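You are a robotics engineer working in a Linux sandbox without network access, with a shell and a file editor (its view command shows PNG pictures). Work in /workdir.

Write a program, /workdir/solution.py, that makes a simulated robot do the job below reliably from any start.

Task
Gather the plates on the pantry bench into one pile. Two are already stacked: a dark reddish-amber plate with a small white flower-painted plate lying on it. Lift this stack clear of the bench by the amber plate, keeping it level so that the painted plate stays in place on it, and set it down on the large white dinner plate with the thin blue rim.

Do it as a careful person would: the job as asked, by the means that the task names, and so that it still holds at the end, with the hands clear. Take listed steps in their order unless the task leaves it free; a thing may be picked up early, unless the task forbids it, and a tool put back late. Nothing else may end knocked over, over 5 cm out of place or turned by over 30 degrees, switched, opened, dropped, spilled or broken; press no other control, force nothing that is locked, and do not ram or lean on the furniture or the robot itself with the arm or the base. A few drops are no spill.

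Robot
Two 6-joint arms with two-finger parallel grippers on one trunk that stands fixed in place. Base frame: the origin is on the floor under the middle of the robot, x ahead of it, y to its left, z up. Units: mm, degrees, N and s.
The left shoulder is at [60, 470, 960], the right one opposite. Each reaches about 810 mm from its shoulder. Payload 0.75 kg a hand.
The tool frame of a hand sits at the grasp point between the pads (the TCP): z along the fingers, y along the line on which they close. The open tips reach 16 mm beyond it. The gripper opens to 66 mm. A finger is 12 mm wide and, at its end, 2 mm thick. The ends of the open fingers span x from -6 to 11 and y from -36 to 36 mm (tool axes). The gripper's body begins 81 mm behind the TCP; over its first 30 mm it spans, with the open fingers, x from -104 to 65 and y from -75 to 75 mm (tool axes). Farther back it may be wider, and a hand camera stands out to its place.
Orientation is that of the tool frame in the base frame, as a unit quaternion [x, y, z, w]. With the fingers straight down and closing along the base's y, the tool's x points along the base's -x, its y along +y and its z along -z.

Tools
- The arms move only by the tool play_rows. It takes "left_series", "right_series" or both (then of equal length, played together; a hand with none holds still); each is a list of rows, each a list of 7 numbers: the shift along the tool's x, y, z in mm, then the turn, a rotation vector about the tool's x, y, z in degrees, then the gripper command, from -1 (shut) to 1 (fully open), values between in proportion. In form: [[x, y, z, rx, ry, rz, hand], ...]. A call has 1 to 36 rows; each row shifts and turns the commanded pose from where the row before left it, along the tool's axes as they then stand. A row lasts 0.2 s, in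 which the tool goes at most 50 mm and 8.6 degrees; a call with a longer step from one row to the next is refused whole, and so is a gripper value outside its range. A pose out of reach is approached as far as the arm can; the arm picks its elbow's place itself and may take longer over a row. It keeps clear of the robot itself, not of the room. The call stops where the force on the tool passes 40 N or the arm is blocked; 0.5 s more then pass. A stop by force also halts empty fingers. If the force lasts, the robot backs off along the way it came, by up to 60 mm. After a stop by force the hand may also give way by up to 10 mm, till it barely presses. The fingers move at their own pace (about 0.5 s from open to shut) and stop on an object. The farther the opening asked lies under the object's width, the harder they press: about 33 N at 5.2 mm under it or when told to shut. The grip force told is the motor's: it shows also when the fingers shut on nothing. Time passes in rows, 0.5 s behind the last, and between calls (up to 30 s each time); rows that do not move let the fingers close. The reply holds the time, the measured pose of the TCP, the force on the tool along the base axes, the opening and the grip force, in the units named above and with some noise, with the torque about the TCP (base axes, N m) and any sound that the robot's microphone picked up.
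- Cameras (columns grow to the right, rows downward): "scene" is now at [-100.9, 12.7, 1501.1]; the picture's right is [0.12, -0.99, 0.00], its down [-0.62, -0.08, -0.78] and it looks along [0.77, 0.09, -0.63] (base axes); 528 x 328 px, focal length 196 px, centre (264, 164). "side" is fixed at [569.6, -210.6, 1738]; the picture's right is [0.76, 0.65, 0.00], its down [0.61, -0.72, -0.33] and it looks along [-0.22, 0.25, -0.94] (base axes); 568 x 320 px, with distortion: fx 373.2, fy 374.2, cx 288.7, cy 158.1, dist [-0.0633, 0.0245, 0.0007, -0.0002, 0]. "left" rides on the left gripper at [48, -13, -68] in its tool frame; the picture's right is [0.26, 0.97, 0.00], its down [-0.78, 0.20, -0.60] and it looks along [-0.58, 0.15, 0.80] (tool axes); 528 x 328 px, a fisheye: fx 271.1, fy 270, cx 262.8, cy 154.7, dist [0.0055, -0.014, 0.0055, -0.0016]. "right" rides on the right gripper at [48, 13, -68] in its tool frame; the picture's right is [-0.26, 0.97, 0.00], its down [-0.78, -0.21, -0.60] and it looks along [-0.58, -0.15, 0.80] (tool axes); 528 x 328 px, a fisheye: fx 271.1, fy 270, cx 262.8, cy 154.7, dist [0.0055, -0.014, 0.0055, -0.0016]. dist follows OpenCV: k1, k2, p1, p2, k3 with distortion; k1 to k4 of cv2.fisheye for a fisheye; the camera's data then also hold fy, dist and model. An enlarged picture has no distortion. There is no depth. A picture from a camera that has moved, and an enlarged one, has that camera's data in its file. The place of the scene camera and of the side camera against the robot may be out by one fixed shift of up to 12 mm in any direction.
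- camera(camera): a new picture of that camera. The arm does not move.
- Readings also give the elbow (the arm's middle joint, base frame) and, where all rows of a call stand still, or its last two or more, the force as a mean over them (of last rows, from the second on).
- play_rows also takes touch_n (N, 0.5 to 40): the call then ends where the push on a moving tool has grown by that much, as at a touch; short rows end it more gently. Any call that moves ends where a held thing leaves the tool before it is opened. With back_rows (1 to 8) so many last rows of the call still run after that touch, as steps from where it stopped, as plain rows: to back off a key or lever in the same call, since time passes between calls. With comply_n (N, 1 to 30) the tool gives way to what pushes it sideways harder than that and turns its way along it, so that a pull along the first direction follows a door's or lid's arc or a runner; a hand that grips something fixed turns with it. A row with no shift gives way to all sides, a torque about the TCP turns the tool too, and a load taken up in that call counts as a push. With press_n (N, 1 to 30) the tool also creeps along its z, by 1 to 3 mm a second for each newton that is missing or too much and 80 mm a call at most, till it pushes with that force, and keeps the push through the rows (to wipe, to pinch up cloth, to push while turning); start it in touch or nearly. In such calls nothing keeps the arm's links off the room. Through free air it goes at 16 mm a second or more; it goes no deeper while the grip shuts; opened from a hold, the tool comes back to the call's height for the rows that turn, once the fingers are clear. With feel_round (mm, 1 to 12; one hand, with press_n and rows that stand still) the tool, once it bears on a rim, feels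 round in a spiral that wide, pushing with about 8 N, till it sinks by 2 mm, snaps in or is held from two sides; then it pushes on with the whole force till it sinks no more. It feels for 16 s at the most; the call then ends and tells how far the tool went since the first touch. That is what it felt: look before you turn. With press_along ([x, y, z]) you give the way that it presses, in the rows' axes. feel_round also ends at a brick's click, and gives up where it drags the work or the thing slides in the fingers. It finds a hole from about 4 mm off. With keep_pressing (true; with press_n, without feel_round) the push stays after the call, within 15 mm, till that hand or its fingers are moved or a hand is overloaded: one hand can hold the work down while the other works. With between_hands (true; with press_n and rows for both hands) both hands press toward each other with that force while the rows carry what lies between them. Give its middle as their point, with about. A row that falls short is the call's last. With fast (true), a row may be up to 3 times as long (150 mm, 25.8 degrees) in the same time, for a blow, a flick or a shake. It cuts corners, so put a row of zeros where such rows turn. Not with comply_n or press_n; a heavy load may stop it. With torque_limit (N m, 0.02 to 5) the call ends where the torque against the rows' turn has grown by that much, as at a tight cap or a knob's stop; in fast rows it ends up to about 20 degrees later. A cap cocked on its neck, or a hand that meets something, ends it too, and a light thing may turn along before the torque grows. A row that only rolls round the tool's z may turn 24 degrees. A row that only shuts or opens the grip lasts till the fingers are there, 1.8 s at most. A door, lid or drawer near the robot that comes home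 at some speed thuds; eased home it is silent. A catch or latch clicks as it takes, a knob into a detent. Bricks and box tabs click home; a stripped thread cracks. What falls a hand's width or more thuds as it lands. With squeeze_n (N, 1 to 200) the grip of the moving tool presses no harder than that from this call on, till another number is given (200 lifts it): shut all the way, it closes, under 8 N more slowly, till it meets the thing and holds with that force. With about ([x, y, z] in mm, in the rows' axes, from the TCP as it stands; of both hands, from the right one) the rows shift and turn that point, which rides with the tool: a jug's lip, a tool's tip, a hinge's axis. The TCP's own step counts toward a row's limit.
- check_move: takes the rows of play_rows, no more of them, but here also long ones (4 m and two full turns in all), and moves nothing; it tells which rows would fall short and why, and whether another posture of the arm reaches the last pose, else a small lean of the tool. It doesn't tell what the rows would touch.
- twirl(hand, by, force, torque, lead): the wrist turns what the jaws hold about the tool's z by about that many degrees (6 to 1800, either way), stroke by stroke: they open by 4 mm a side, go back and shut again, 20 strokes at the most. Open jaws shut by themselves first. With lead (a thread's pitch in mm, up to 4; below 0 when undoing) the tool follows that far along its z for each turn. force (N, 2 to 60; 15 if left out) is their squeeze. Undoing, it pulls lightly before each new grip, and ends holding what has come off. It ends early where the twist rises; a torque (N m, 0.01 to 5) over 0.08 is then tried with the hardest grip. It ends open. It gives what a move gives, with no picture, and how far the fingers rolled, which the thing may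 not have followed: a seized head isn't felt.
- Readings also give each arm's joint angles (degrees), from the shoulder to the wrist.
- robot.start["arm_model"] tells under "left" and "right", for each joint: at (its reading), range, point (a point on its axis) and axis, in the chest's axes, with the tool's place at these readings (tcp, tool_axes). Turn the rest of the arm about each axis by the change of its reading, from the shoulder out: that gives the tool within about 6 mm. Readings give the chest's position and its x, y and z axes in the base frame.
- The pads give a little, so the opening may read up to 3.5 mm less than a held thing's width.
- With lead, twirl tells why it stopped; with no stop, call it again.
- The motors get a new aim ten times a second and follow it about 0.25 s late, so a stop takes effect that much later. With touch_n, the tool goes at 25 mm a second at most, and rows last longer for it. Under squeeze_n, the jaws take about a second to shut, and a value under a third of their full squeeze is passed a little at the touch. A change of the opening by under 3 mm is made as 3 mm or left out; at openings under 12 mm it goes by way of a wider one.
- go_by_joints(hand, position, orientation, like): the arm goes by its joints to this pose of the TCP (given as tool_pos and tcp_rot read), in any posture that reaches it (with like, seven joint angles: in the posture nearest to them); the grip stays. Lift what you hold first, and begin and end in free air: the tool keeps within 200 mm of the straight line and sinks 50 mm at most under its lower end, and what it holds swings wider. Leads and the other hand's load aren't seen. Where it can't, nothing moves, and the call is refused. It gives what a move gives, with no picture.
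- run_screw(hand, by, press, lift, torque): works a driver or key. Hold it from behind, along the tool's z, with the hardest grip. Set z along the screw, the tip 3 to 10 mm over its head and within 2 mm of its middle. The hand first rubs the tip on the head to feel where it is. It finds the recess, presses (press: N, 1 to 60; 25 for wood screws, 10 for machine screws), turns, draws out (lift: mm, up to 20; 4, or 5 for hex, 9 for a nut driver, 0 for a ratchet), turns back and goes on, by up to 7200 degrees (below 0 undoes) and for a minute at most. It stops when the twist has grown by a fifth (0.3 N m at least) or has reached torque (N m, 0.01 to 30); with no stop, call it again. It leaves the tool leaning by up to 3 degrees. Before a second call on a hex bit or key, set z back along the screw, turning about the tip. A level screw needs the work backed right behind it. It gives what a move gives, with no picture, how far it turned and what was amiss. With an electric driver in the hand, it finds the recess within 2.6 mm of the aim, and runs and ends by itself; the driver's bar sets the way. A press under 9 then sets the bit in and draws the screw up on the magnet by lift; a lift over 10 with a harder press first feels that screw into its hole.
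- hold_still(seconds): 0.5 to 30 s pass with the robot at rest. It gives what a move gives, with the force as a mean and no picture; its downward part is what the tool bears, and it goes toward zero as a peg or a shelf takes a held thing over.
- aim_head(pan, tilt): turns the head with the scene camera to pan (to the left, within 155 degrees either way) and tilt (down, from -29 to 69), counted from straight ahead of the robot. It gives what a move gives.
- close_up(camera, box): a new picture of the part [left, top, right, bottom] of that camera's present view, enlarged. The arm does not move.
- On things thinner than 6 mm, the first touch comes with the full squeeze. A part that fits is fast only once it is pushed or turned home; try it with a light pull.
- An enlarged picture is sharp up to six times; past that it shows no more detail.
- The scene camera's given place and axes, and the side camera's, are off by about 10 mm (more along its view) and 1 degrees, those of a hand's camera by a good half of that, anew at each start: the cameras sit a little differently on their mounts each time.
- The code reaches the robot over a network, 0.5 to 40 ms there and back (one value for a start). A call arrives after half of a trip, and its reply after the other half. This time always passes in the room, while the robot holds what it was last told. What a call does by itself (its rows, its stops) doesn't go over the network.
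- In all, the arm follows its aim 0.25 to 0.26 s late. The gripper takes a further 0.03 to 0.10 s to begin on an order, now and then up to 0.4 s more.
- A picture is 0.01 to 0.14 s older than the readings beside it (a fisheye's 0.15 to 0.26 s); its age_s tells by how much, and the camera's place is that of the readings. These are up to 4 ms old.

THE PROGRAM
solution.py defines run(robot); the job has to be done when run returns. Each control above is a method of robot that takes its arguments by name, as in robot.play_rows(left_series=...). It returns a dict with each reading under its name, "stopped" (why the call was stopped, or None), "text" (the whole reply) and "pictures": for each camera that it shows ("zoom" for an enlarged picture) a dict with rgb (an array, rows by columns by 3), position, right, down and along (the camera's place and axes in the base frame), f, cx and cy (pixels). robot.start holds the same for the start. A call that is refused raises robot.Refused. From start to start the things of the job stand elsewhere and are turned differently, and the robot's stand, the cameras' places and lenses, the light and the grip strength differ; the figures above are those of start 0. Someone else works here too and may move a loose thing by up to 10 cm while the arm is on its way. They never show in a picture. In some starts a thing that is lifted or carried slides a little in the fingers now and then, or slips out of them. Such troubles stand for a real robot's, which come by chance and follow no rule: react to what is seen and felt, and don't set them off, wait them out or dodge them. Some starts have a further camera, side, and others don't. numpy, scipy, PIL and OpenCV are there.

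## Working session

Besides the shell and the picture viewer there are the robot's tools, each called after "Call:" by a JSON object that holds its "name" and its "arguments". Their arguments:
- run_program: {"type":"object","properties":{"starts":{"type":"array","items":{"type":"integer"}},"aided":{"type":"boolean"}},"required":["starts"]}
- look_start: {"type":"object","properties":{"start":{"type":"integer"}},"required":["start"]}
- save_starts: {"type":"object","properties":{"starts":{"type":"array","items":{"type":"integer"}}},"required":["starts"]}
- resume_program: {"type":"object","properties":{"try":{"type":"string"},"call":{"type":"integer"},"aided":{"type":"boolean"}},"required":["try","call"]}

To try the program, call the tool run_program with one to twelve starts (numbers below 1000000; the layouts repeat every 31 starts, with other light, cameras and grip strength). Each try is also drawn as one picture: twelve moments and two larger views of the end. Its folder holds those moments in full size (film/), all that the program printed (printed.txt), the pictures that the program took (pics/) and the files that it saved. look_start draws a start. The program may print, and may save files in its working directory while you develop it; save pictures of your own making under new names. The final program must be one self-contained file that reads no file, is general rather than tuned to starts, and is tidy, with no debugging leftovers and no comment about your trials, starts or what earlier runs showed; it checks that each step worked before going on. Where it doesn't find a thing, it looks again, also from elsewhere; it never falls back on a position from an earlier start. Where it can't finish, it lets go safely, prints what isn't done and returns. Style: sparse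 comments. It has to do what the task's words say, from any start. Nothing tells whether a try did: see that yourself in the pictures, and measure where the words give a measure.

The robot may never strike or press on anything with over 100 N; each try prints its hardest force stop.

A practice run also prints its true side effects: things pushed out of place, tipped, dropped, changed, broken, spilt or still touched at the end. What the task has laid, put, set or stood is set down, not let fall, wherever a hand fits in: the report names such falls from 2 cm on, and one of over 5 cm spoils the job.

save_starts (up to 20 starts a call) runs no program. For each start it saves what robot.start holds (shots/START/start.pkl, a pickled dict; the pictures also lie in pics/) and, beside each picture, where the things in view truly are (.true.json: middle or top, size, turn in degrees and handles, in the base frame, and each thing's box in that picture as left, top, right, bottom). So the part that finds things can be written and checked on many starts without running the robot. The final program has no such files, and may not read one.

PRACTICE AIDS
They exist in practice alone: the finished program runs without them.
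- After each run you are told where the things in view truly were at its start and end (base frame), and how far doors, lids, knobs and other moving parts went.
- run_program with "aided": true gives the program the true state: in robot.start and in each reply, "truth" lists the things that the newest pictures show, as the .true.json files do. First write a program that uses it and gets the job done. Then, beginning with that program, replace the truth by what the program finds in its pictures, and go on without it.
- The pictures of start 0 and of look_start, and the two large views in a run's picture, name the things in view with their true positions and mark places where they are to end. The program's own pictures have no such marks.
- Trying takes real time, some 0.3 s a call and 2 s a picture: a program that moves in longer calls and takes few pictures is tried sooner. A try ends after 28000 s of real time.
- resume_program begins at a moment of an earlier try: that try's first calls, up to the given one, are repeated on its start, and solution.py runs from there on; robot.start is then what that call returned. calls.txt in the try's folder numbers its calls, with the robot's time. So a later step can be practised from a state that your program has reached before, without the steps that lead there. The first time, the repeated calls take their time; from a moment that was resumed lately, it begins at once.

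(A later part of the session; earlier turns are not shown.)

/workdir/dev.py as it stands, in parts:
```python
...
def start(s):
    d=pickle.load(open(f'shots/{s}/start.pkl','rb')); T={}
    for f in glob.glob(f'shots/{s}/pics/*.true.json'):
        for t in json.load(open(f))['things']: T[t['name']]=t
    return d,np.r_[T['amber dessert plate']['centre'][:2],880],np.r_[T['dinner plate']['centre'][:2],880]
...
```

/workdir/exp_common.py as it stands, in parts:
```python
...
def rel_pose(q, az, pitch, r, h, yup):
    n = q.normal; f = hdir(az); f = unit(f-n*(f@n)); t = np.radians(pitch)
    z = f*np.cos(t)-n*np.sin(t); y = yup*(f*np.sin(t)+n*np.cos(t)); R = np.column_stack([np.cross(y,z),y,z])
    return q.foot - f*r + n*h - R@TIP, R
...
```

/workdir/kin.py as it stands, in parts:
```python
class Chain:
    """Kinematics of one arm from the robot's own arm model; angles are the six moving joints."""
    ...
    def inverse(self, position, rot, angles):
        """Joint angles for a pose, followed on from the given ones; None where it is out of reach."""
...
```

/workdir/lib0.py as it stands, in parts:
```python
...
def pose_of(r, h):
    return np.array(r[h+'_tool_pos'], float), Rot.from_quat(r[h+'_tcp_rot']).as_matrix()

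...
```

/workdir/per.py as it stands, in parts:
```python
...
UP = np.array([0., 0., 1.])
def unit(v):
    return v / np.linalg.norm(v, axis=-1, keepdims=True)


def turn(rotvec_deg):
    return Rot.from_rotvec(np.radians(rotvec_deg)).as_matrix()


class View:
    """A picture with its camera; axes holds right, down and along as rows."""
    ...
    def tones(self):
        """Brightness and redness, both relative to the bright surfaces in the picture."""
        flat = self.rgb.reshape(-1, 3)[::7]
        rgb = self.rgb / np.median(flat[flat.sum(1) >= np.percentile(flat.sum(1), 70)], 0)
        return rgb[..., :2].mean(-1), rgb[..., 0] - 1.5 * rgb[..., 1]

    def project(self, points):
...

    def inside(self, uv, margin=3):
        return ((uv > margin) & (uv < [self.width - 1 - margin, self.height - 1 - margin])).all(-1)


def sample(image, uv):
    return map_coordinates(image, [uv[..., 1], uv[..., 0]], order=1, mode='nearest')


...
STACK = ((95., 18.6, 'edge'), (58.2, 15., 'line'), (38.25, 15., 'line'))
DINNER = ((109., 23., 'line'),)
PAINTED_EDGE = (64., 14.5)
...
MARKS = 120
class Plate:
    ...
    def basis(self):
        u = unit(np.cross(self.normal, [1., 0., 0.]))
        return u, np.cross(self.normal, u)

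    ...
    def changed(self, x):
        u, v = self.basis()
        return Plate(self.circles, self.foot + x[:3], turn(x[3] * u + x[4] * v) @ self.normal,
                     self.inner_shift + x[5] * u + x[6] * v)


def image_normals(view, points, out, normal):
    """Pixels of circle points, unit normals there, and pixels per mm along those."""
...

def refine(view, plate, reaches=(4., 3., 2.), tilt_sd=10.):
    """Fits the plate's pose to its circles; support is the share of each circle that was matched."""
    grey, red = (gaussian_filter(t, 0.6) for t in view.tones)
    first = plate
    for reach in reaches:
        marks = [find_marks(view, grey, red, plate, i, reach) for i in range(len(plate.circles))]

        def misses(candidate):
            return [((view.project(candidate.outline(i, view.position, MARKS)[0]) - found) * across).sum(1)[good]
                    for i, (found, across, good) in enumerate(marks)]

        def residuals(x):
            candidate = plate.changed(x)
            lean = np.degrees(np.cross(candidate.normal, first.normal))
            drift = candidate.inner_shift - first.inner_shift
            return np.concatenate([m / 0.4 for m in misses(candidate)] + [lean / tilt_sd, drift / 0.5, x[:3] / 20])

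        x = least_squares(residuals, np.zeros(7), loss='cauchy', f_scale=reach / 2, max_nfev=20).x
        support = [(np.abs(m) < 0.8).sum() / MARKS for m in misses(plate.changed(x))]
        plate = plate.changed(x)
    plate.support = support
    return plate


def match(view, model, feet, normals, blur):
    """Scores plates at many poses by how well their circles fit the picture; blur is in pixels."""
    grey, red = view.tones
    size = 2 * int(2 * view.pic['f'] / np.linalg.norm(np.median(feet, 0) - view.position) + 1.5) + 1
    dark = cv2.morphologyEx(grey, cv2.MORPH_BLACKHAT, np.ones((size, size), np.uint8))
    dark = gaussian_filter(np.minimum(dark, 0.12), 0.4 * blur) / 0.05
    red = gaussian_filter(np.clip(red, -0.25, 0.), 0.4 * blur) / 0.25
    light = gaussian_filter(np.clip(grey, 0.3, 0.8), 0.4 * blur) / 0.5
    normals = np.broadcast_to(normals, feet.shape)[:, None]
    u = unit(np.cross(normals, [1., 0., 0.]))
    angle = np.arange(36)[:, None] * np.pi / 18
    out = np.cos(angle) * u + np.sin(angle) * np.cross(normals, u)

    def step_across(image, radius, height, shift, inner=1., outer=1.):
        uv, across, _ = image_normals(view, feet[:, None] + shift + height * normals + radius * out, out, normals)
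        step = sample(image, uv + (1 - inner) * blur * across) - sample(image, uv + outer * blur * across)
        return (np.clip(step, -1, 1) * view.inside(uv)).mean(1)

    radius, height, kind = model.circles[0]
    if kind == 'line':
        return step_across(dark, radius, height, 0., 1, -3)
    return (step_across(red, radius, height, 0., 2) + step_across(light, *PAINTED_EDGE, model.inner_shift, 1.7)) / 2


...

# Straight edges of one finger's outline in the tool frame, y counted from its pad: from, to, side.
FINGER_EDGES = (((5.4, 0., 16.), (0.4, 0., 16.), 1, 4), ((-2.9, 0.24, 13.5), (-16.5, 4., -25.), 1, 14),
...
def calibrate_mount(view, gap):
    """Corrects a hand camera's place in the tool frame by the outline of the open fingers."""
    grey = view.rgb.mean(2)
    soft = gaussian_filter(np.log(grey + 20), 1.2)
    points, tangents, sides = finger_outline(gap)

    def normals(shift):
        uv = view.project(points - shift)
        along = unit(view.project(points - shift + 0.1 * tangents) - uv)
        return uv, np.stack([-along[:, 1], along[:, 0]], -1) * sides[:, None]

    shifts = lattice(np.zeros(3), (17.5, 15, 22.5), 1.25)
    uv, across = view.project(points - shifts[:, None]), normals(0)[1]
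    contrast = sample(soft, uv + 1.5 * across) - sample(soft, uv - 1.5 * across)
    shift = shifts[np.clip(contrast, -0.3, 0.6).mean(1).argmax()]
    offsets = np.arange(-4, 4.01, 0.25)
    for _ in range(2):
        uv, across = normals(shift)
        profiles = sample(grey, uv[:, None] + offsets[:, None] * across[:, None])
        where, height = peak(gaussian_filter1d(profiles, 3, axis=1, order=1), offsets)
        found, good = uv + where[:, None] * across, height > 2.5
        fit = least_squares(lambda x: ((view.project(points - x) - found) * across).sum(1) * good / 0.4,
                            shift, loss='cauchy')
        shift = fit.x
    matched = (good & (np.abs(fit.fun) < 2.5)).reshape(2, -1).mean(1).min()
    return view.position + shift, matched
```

View /workdir/v/t.png

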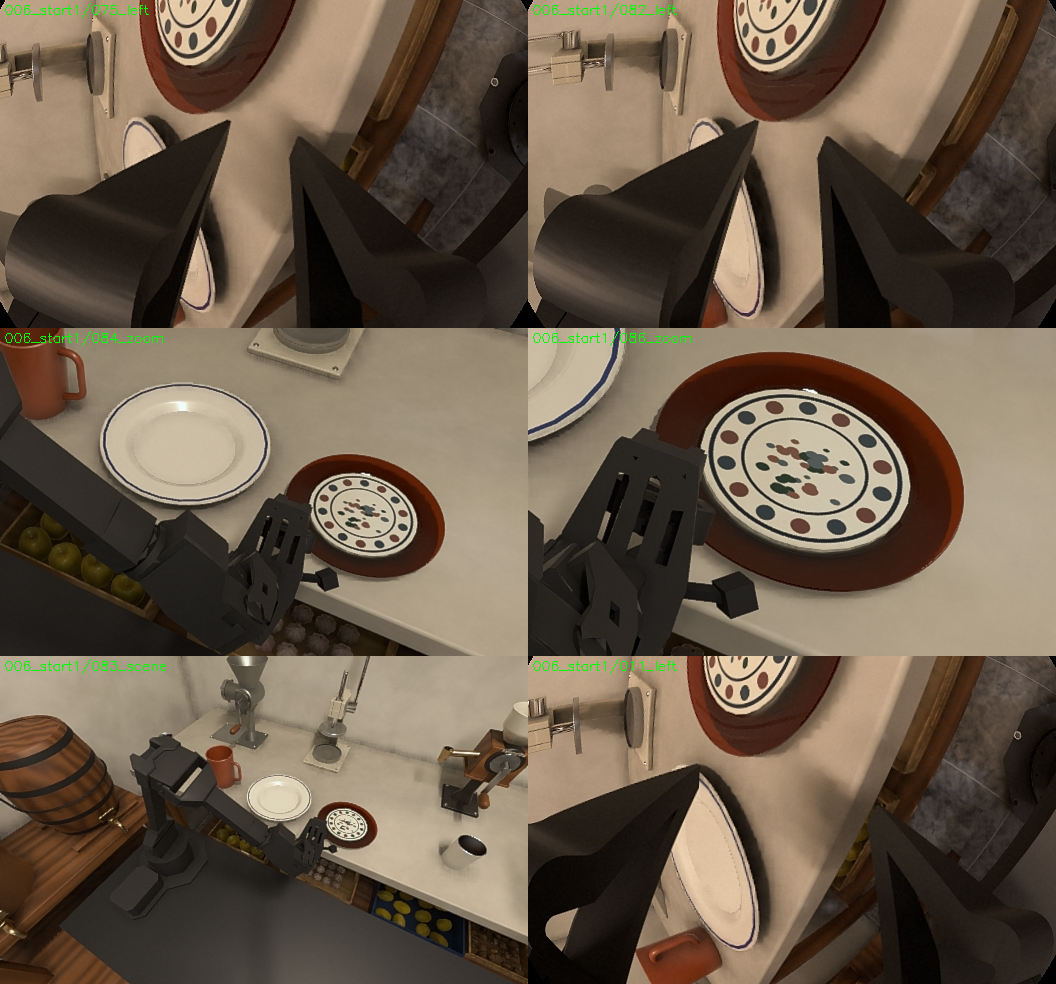

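```bash
cd /workdir; cat > /tmp/reach.py <<'E'
exec(open('dev.py').read()); exec(open('kin.py').read()); exec(open('exp_common.py').read())
d,A,D=start(0)
for hand,side in (('left',1),('right',-1)):
    ch=Chain(d,hand)
    for xy in ((400,24),(354,-40),(547,-40),(640,-40),(400,-236),(400,-330),(500,-236),(473,321),(393,255),(383,236),(542,164),(400,400),(370,330)):
        out=[]
        for az in range(-60,41,10):
            P=Plate(STACK,[xy[0],xy[1]*side,880]); qs=[]
            for pitch,r,h in ((35,170,100),(38,76,14),(11,76,55)):
                q=ch.inverse(*rel_pose(P,az*side,pitch,r,h,-side),[70,20,120,80,-60,0]); qs.append(q)
            if any(q is None for q in qs): out.append('   --   '); continue
            qs=np.array(qs); m=np.minimum(qs-ch.limits[:,0],ch.limits[:,1]-qs).min(0)
            out.append('%3d/%d/%-3d'%(m.min(),m.argmin(),qs[:,4].max()))
        print(hand[0],xy,' '.join(out))
    print(ch.limits.tolist())
E
python3 /tmp/reach.py
```

```text
l (400, 24)  38/2/16   37/2/-5   40/2/-17  48/2/-29  42/4/-40  35/4/-51  26/4/-61  15/4/-72   1/4/-84    --       --   
l (354, -40)  42/2/2    44/2/-13  49/1/-25  45/1/-36  39/4/-48  30/4/-59  18/4/-70   3/4/-83    --       --       --   
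l (547, -40)  37/1/23   38/1/8    38/1/-9   36/1/-21  32/1/-34  26/1/-47  18/1/-61    --       --       --       --   
l (640, -40)  22/1/32   25/1/20     --     25/1/-21  21/1/-33  14/1/-46    --       --       --       --       --   
l (400, -236)   9/3/-13  22/1/-25  17/1/-38   6/1/-49    --       --       --       --       --       --       --   
l (400, -330)    --       --       --       --       --       --       --       --       --       --       --   
l (500, -236)    --      9/1/-17    --       --       --       --       --       --       --       --       --   
l (473, 321)  23/5/-52  31/5/65   25/2/55   18/2/39     --     17/2/-20  23/2/-31  32/2/-42  29/4/-51  23/4/-60  16/4/-68
l (393, 255)  24/2/71   15/2/64     --      7/2/-14  11/2/-26  19/2/-38  28/2/-47  24/4/-56  18/4/-63  12/4/-71   4/4/-78
l (383, 236)  21/2/69   13/2/60     --      8/2/-17  14/2/-29  22/2/-41  28/4/-50  23/4/-58  17/4/-66  10/4/-73   2/4/-81
l (542, 164)   8/5/-34  20/5/34   36/5/16   39/2/-5   42/2/-17  49/2/-28  43/4/-39  36/4/-50  27/4/-61  15/4/-72   0/4/-84
l (400, 400)  18/4/88   23/4/85   19/2/83     --       --       --      3/2/-27  11/2/-42  20/4/-51  18/4/-59  15/4/-65
l (370, 330)  23/4/85   15/2/85     --       --       --      4/2/-33  13/2/-46  19/4/-54  16/4/-61  13/4/-67   8/4/-73
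[[-175.0, 175.0], [-104.0, 70.0], [2.0, 178.0], [-175.0, 175.0], [-105.0, 126.0], [-175.0, 175.0]]
r (400, 24)  38/2/16   37/2/-5   40/2/-17  47/2/-29  42/4/-40  35/4/-51  26/4/-61  15/4/-72   1/4/-84    --       --   
r (354, -40)  42/2/2    44/2/-13  50/1/-25  45/1/-36  39/4/-48  30/4/-59  18/4/-70   3/4/-83    --       --       --   
r (547, -40)  37/1/23   38/1/8    38/1/-9   36/1/-21  32/1/-34  27/1/-47  18/1/-61   0/1/-78    --       --       --   
r (640, -40)  22/1/32   26/1/20     --     25/1/-21  22/1/-33  15/1/-46    --       --       --       --       --   
r (400, -236)   9/3/-13  22/1/-25  17/1/-38   6/1/-49    --       --       --       --       --       --       --   
r (400, -330)    --       --       --       --       --       --       --       --       --       --       --   
r (500, -236)    --      9/1/-17   0/1/-27    --       --       --       --       --       --       --       --   
r (473, 321)  23/5/-52  31/5/66   25/2/56   18/2/39     --     17/2/-20  23/2/-31  32/2/-42  29/4/-51  23/4/-60  16/4/-68
r (393, 255)  24/2/71   15/2/64     --      7/2/-14  11/2/-26  19/2/-38  28/2/-48  24/4/-56  18/4/-63  12/4/-71   4/4/-78
r (383, 236)  21/2/69   13/2/60     --      8/2/-17  14/2/-29  22/2/-41  28/4/-50  23/4/-58  16/4/-66  10/4/-73   2/4/-81
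r (542, 164)   8/5/-35  20/5/34   36/5/16   38/2/-5   42/2/-17  49/2/-28  43/4/-39  36/4/-50  27/4/-61  15/4/-72   0/4/-84
r (400, 400)  18/4/88   23/4/85   19/2/83     --       --       --      3/2/-27  11/2/-42  20/4/-51  18/4/-59  14/4/-65
r (370, 330)  23/4/85   15/2/85     --       --       --      4/2/-33  13/2/-46  18/4/-54  16/4/-61  13/4/-67   8/4/-73
[[-175.0, 175.0], [-104.0, 70.0], [2.0, 178.0], [-175.0, 175.0], [-105.0, 126.0], [-175.0, 175.0]]
```

```bash
cd /workdir; cp per.py per_old.py; python3 - <<'E'
s=open('per.py').read()
s=s.replace('''def refine(view, plate, reaches=(4., 3., 2.), tilt_sd=10.):
    """Fits the plate's pose to its circles; support is the share of each circle that was matched."""
    grey, red = (gaussian_filter(t, 0.6) for t in view.tones)
    first = plate
    for reach in reaches:
''','''def refine(view, plate, freedom):
    """Fits a plate's pose to its circles; support is the share of each circle that was matched."""
    grey, red = (gaussian_filter(t, 0.6) for t in view.tones)
    for reach in (4., 3., 2.):
''')
s=s.replace('''        def residuals(x):
            candidate = plate.changed(x)
            lean = np.degrees(np.cross(candidate.normal, first.normal))
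            drift = candidate.inner_shift - first.inner_shift
            return np.concatenate([m / 0.4 for m in misses(candidate)] + [lean / tilt_sd, drift / 0.5, x[:3] / 20])

        x = least_squares(residuals, np.zeros(7), loss='cauchy', f_scale=reach / 2, max_nfev=20).x
        support = [(np.abs(m) < 0.8).sum() / MARKS for m in misses(plate.changed(x))]
        plate = plate.changed(x)
''','''        def residuals(x):
            return np.concatenate([m / 0.4 for m in misses(plate.changed(x * freedom))] + [x])

        fit = least_squares(residuals, np.zeros(7), loss='cauchy', f_scale=reach / 2, max_nfev=20)
        moved = plate.changed(fit.x * freedom)
        support = np.array([(np.abs(m) < 0.8).mean() * len(m) / MARKS if len(m) else 0. for m in misses(moved)])
        plate = moved
''').replace("(np.abs(m) < 0.8).mean() * len(m) / MARKS if len(m) else 0. for","(np.abs(m) < 0.8).sum() / MARKS for")
a=s.index('def match('); b=s.index('# Straight edges')
s=s[:a]+'''def match(view, model, changes, blur):
    """Scores many changes of a plate's pose by how well its circles fit; blur is in pixels."""
    grey, red = view.tones
    u, v = model.basis()
    feet = model.foot + changes[:, None, :3]
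    normals = (turn(changes[:, 3:5] @ [u, v]) @ model.normal)[:, None]
    inner_feet = feet + model.inner_shift + changes[:, None, 5:] @ [u, v]
    angle = np.arange(36)[:, None] * np.pi / 18
    out = np.cos(angle) * u + np.sin(angle) * v
    out = out - normals * (out * normals).sum(-1, keepdims=True)

    def step_across(image, centres, radius, height, inner, outer):
        uv, across, _ = image_normals(view, centres + height * normals + radius * out, out, normals)
        image = gaussian_filter(image, 0.4 * blur)
        step = sample(image, uv - inner * blur * across) - sample(image, uv + outer * blur * across)
        return (np.clip(step, -1, 1) * view.inside(uv)).mean(1)

    radius, height, kind = model.circles[0]
    if kind == 'line':
        size = 2 * int(2 * view.scale_at(model.foot) + 1.5) + 1
        dark = cv2.morphologyEx(grey, cv2.MORPH_BLACKHAT, np.ones((size, size), np.uint8))
        return step_across(np.minimum(dark, 0.12) / 0.05, feet, radius, height, 0, -3)
    return (step_across(np.clip(red, -0.25, 0.) / 0.25, feet, radius, height, 1, 1)
            + step_across(np.clip(grey, 0.3, 0.8) / 0.5, inner_feet, *PAINTED_EDGE, 0.7, 1))


def locate(view, guess, across, up, tilt, slide=0.):
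    """Finds a plate near a guess that may be off by about these amounts; slide is the painted plate's."""
    rng = np.random.default_rng(0)
    freedom = np.array([across, across, up, tilt, tilt, slide, slide], float)
    changes = rng.normal(size=(2500, 7)) * freedom
    for blur in np.geomspace(max(0.3 * across * view.scale_at(guess.foot), 3.), 2., 6).clip(2., 8.):
        best = changes[np.argsort(-match(view, guess, changes, blur))[:40]]
        jitter = rng.multivariate_normal(np.zeros(7), 0.35 * np.cov(best.T) + np.diag(0.04 * freedom) ** 2, 800)
        changes = np.vstack([best, best[rng.integers(25, size=800)] + jitter])
    seeds = (np.zeros(7), best[0], best[:10].mean(0))
    return max((refine(view, guess.changed(x), freedom) for x in seeds), key=lambda plate: plate.support.sum())


def lattice(*axes):
    return np.stack(np.meshgrid(*axes, indexing='ij'), -1).reshape(-1, len(axes))


'''+s[b:]
s=s.replace("shifts = lattice(np.zeros(3), (17.5, 15, 22.5), 1.25)","shifts = lattice(*(np.arange(-span, span + 1, 1.25) for span in (17.5, 15, 22.5)))")
s=s.replace('''    def inside(self, uv''','''    def scale_at(self, point):
        return self.pic['f'] / np.linalg.norm(point - self.position)

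    def inside(self, uv''')
open('per.py','w').write(s)
E
cat > head.py <<'E'


class Trouble(Exception):
    """A step that did not work out."""


WORK_AREA = lattice((180., 720.), (-540., 540.), (880.,))
HEAD_POSES = ((3., 46.), (22., 50.), (-18., 50.))


def well_seen(plate):
    return plate.support.min() > 0.2 and plate.support.mean() > 0.3


class Head:
    """The scene camera. Its frame, levelled by the plates, is the one that everything is planned in."""

    def __init__(self, robot):
        self.robot, self.level, self.whole = robot, np.eye(3), None

    def aim(self, pan, tilt):
        self.robot.aim_head(pan=pan, tilt=tilt)
        self.robot.hold_still(seconds=0.5)
        self.level, self.whole = np.eye(3), View(self.robot.camera(camera='scene')['pictures']['scene'])

    def view(self, points):
        uv = self.whole.project(points)
        size = np.array([self.whole.width, self.whole.height])
        box = np.r_[uv.min(0).clip(0, size - 20), uv.max(0).clip(20, size)]
        view = View(self.robot.close_up(camera='scene', box=[int(b) for b in box])['pictures']['zoom'])
        view.axes = view.axes @ self.level.T
        return view

    def level_by(self, *plates):
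        change = turn(np.degrees(np.cross(unit(sum(plate.normal for plate in plates)), UP)))
        self.level = change @ self.level
        for plate in plates:
            plate.foot = self.whole.position + change @ (plate.foot - self.whole.position)
            plate.normal = change @ plate.normal

    def track(self, guess, *freedom):
        """The plate where it is seen near the guess, or None."""
        view = self.view(guess.foot + lattice((-125., 125.), (-125., 125.), (15.,)))
        plate = locate(view, guess, *freedom)
        return plate if well_seen(plate) else None

    def search(self, view, circles, heights, *freedom):
        """The plate wherever it is on the bench, or None."""
        model = Plate(circles, WORK_AREA.mean(0))
        places = lattice(np.arange(260., 700., 6.), np.arange(-460., 460., 6.), heights)
        scores = match(view, model, np.pad(places - model.foot, ((0, 0), (0, 4))), 3 * view.scale_at(model.foot) + 0.5)
        for _ in range(2):
            place = places[scores.argmax()]
            plate = self.track(Plate(circles, place), *freedom)
            if plate:
                return plate
            scores[np.linalg.norm(places - place, axis=1) < 60] = -np.inf
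        return None


def front_edge(view, bench, behind):
    """The x of the bench's front edge: its light top and front face end against the dark below."""
    xs, ys = np.arange(behind, 150., -2.), np.arange(-400., 400., 8.)
    grey = sample(view.tones[0], view.project(lattice(xs, ys, [bench]))).reshape(len(xs), -1)
    profile = np.percentile(grey, 60, axis=1)
    dark = np.flatnonzero(profile < 0.5 * profile[:15].mean())
    return xs[dark[0]] + 19. if len(dark) else xs[-1]
E
cat > exp_survey.py <<'E'


def run(robot):
    series = {}
    for hand, side in (('left', 1), ('right', -1)):
        p, R = pose_of(robot.start, hand)
        series[hand + '_series'] = [[*map(float, R.T @ (np.array([270., 430 * side, 1170.]) - p) / 16), 0, 0, 0, 1]] * 16
    r = robot.play_rows(**series)
    print(r['left_tool_pos'], r['right_tool_pos'], r['stopped'], 'truth' in r)
    head = Head(robot); head.aim(*HEAD_POSES[0])
    view = head.view(WORK_AREA)
    A = head.search(view, STACK, (850., 900.), 12, 18, 2, 1)
    D = head.search(view, DINNER, (A.foot[2],), 8, 8, 1)
    T = {t['name']: np.r_[t['centre'][:2], 880] for t in robot.camera(camera='scene')['truth']}
    TA, TD = T['amber dessert plate'], T['dinner plate']
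    np.set_printoptions(precision=2, suppress=True, linewidth=200)
    print('RES', A.foot - TA, np.degrees(A.normal[:2]), A.support, A.inner_shift[:2], '|', D.foot - TD, np.degrees(D.normal[:2]), D.support, 'edge', front_edge(view, A.foot[2], min(A.foot[0], D.foot[0])) - (A.foot - TA)[0])
E
cat per.py kin.py head.py lib0.py exp_survey.py > solution.py; python3 -c "import ast;ast.parse(open('/workdir/solution.py').read())"; sed -n '/^def refine/,/^def match/p' per.py
```

```text
def refine(view, plate, freedom):
    """Fits a plate's pose to its circles; support is the share of each circle that was matched."""
    grey, red = (gaussian_filter(t, 0.6) for t in view.tones)
    for reach in (4., 3., 2.):
        marks = [find_marks(view, grey, red, plate, i, reach) for i in range(len(plate.circles))]

        def misses(candidate):
            return [((view.project(candidate.outline(i, view.position, MARKS)[0]) - found) * across).sum(1)[good]
                    for i, (found, across, good) in enumerate(marks)]

        def residuals(x):
            return np.concatenate([m / 0.4 for m in misses(plate.changed(x * freedom))] + [x])

        fit = least_squares(residuals, np.zeros(7), loss='cauchy', f_scale=reach / 2, max_nfev=20)
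        moved = plate.changed(fit.x * freedom)
        support = np.array([(np.abs(m) < 0.8).sum() / MARKS for m in misses(moved)])
        plate = moved
    plate.support = support
    return plate


def match(view, model, changes, blur):
```

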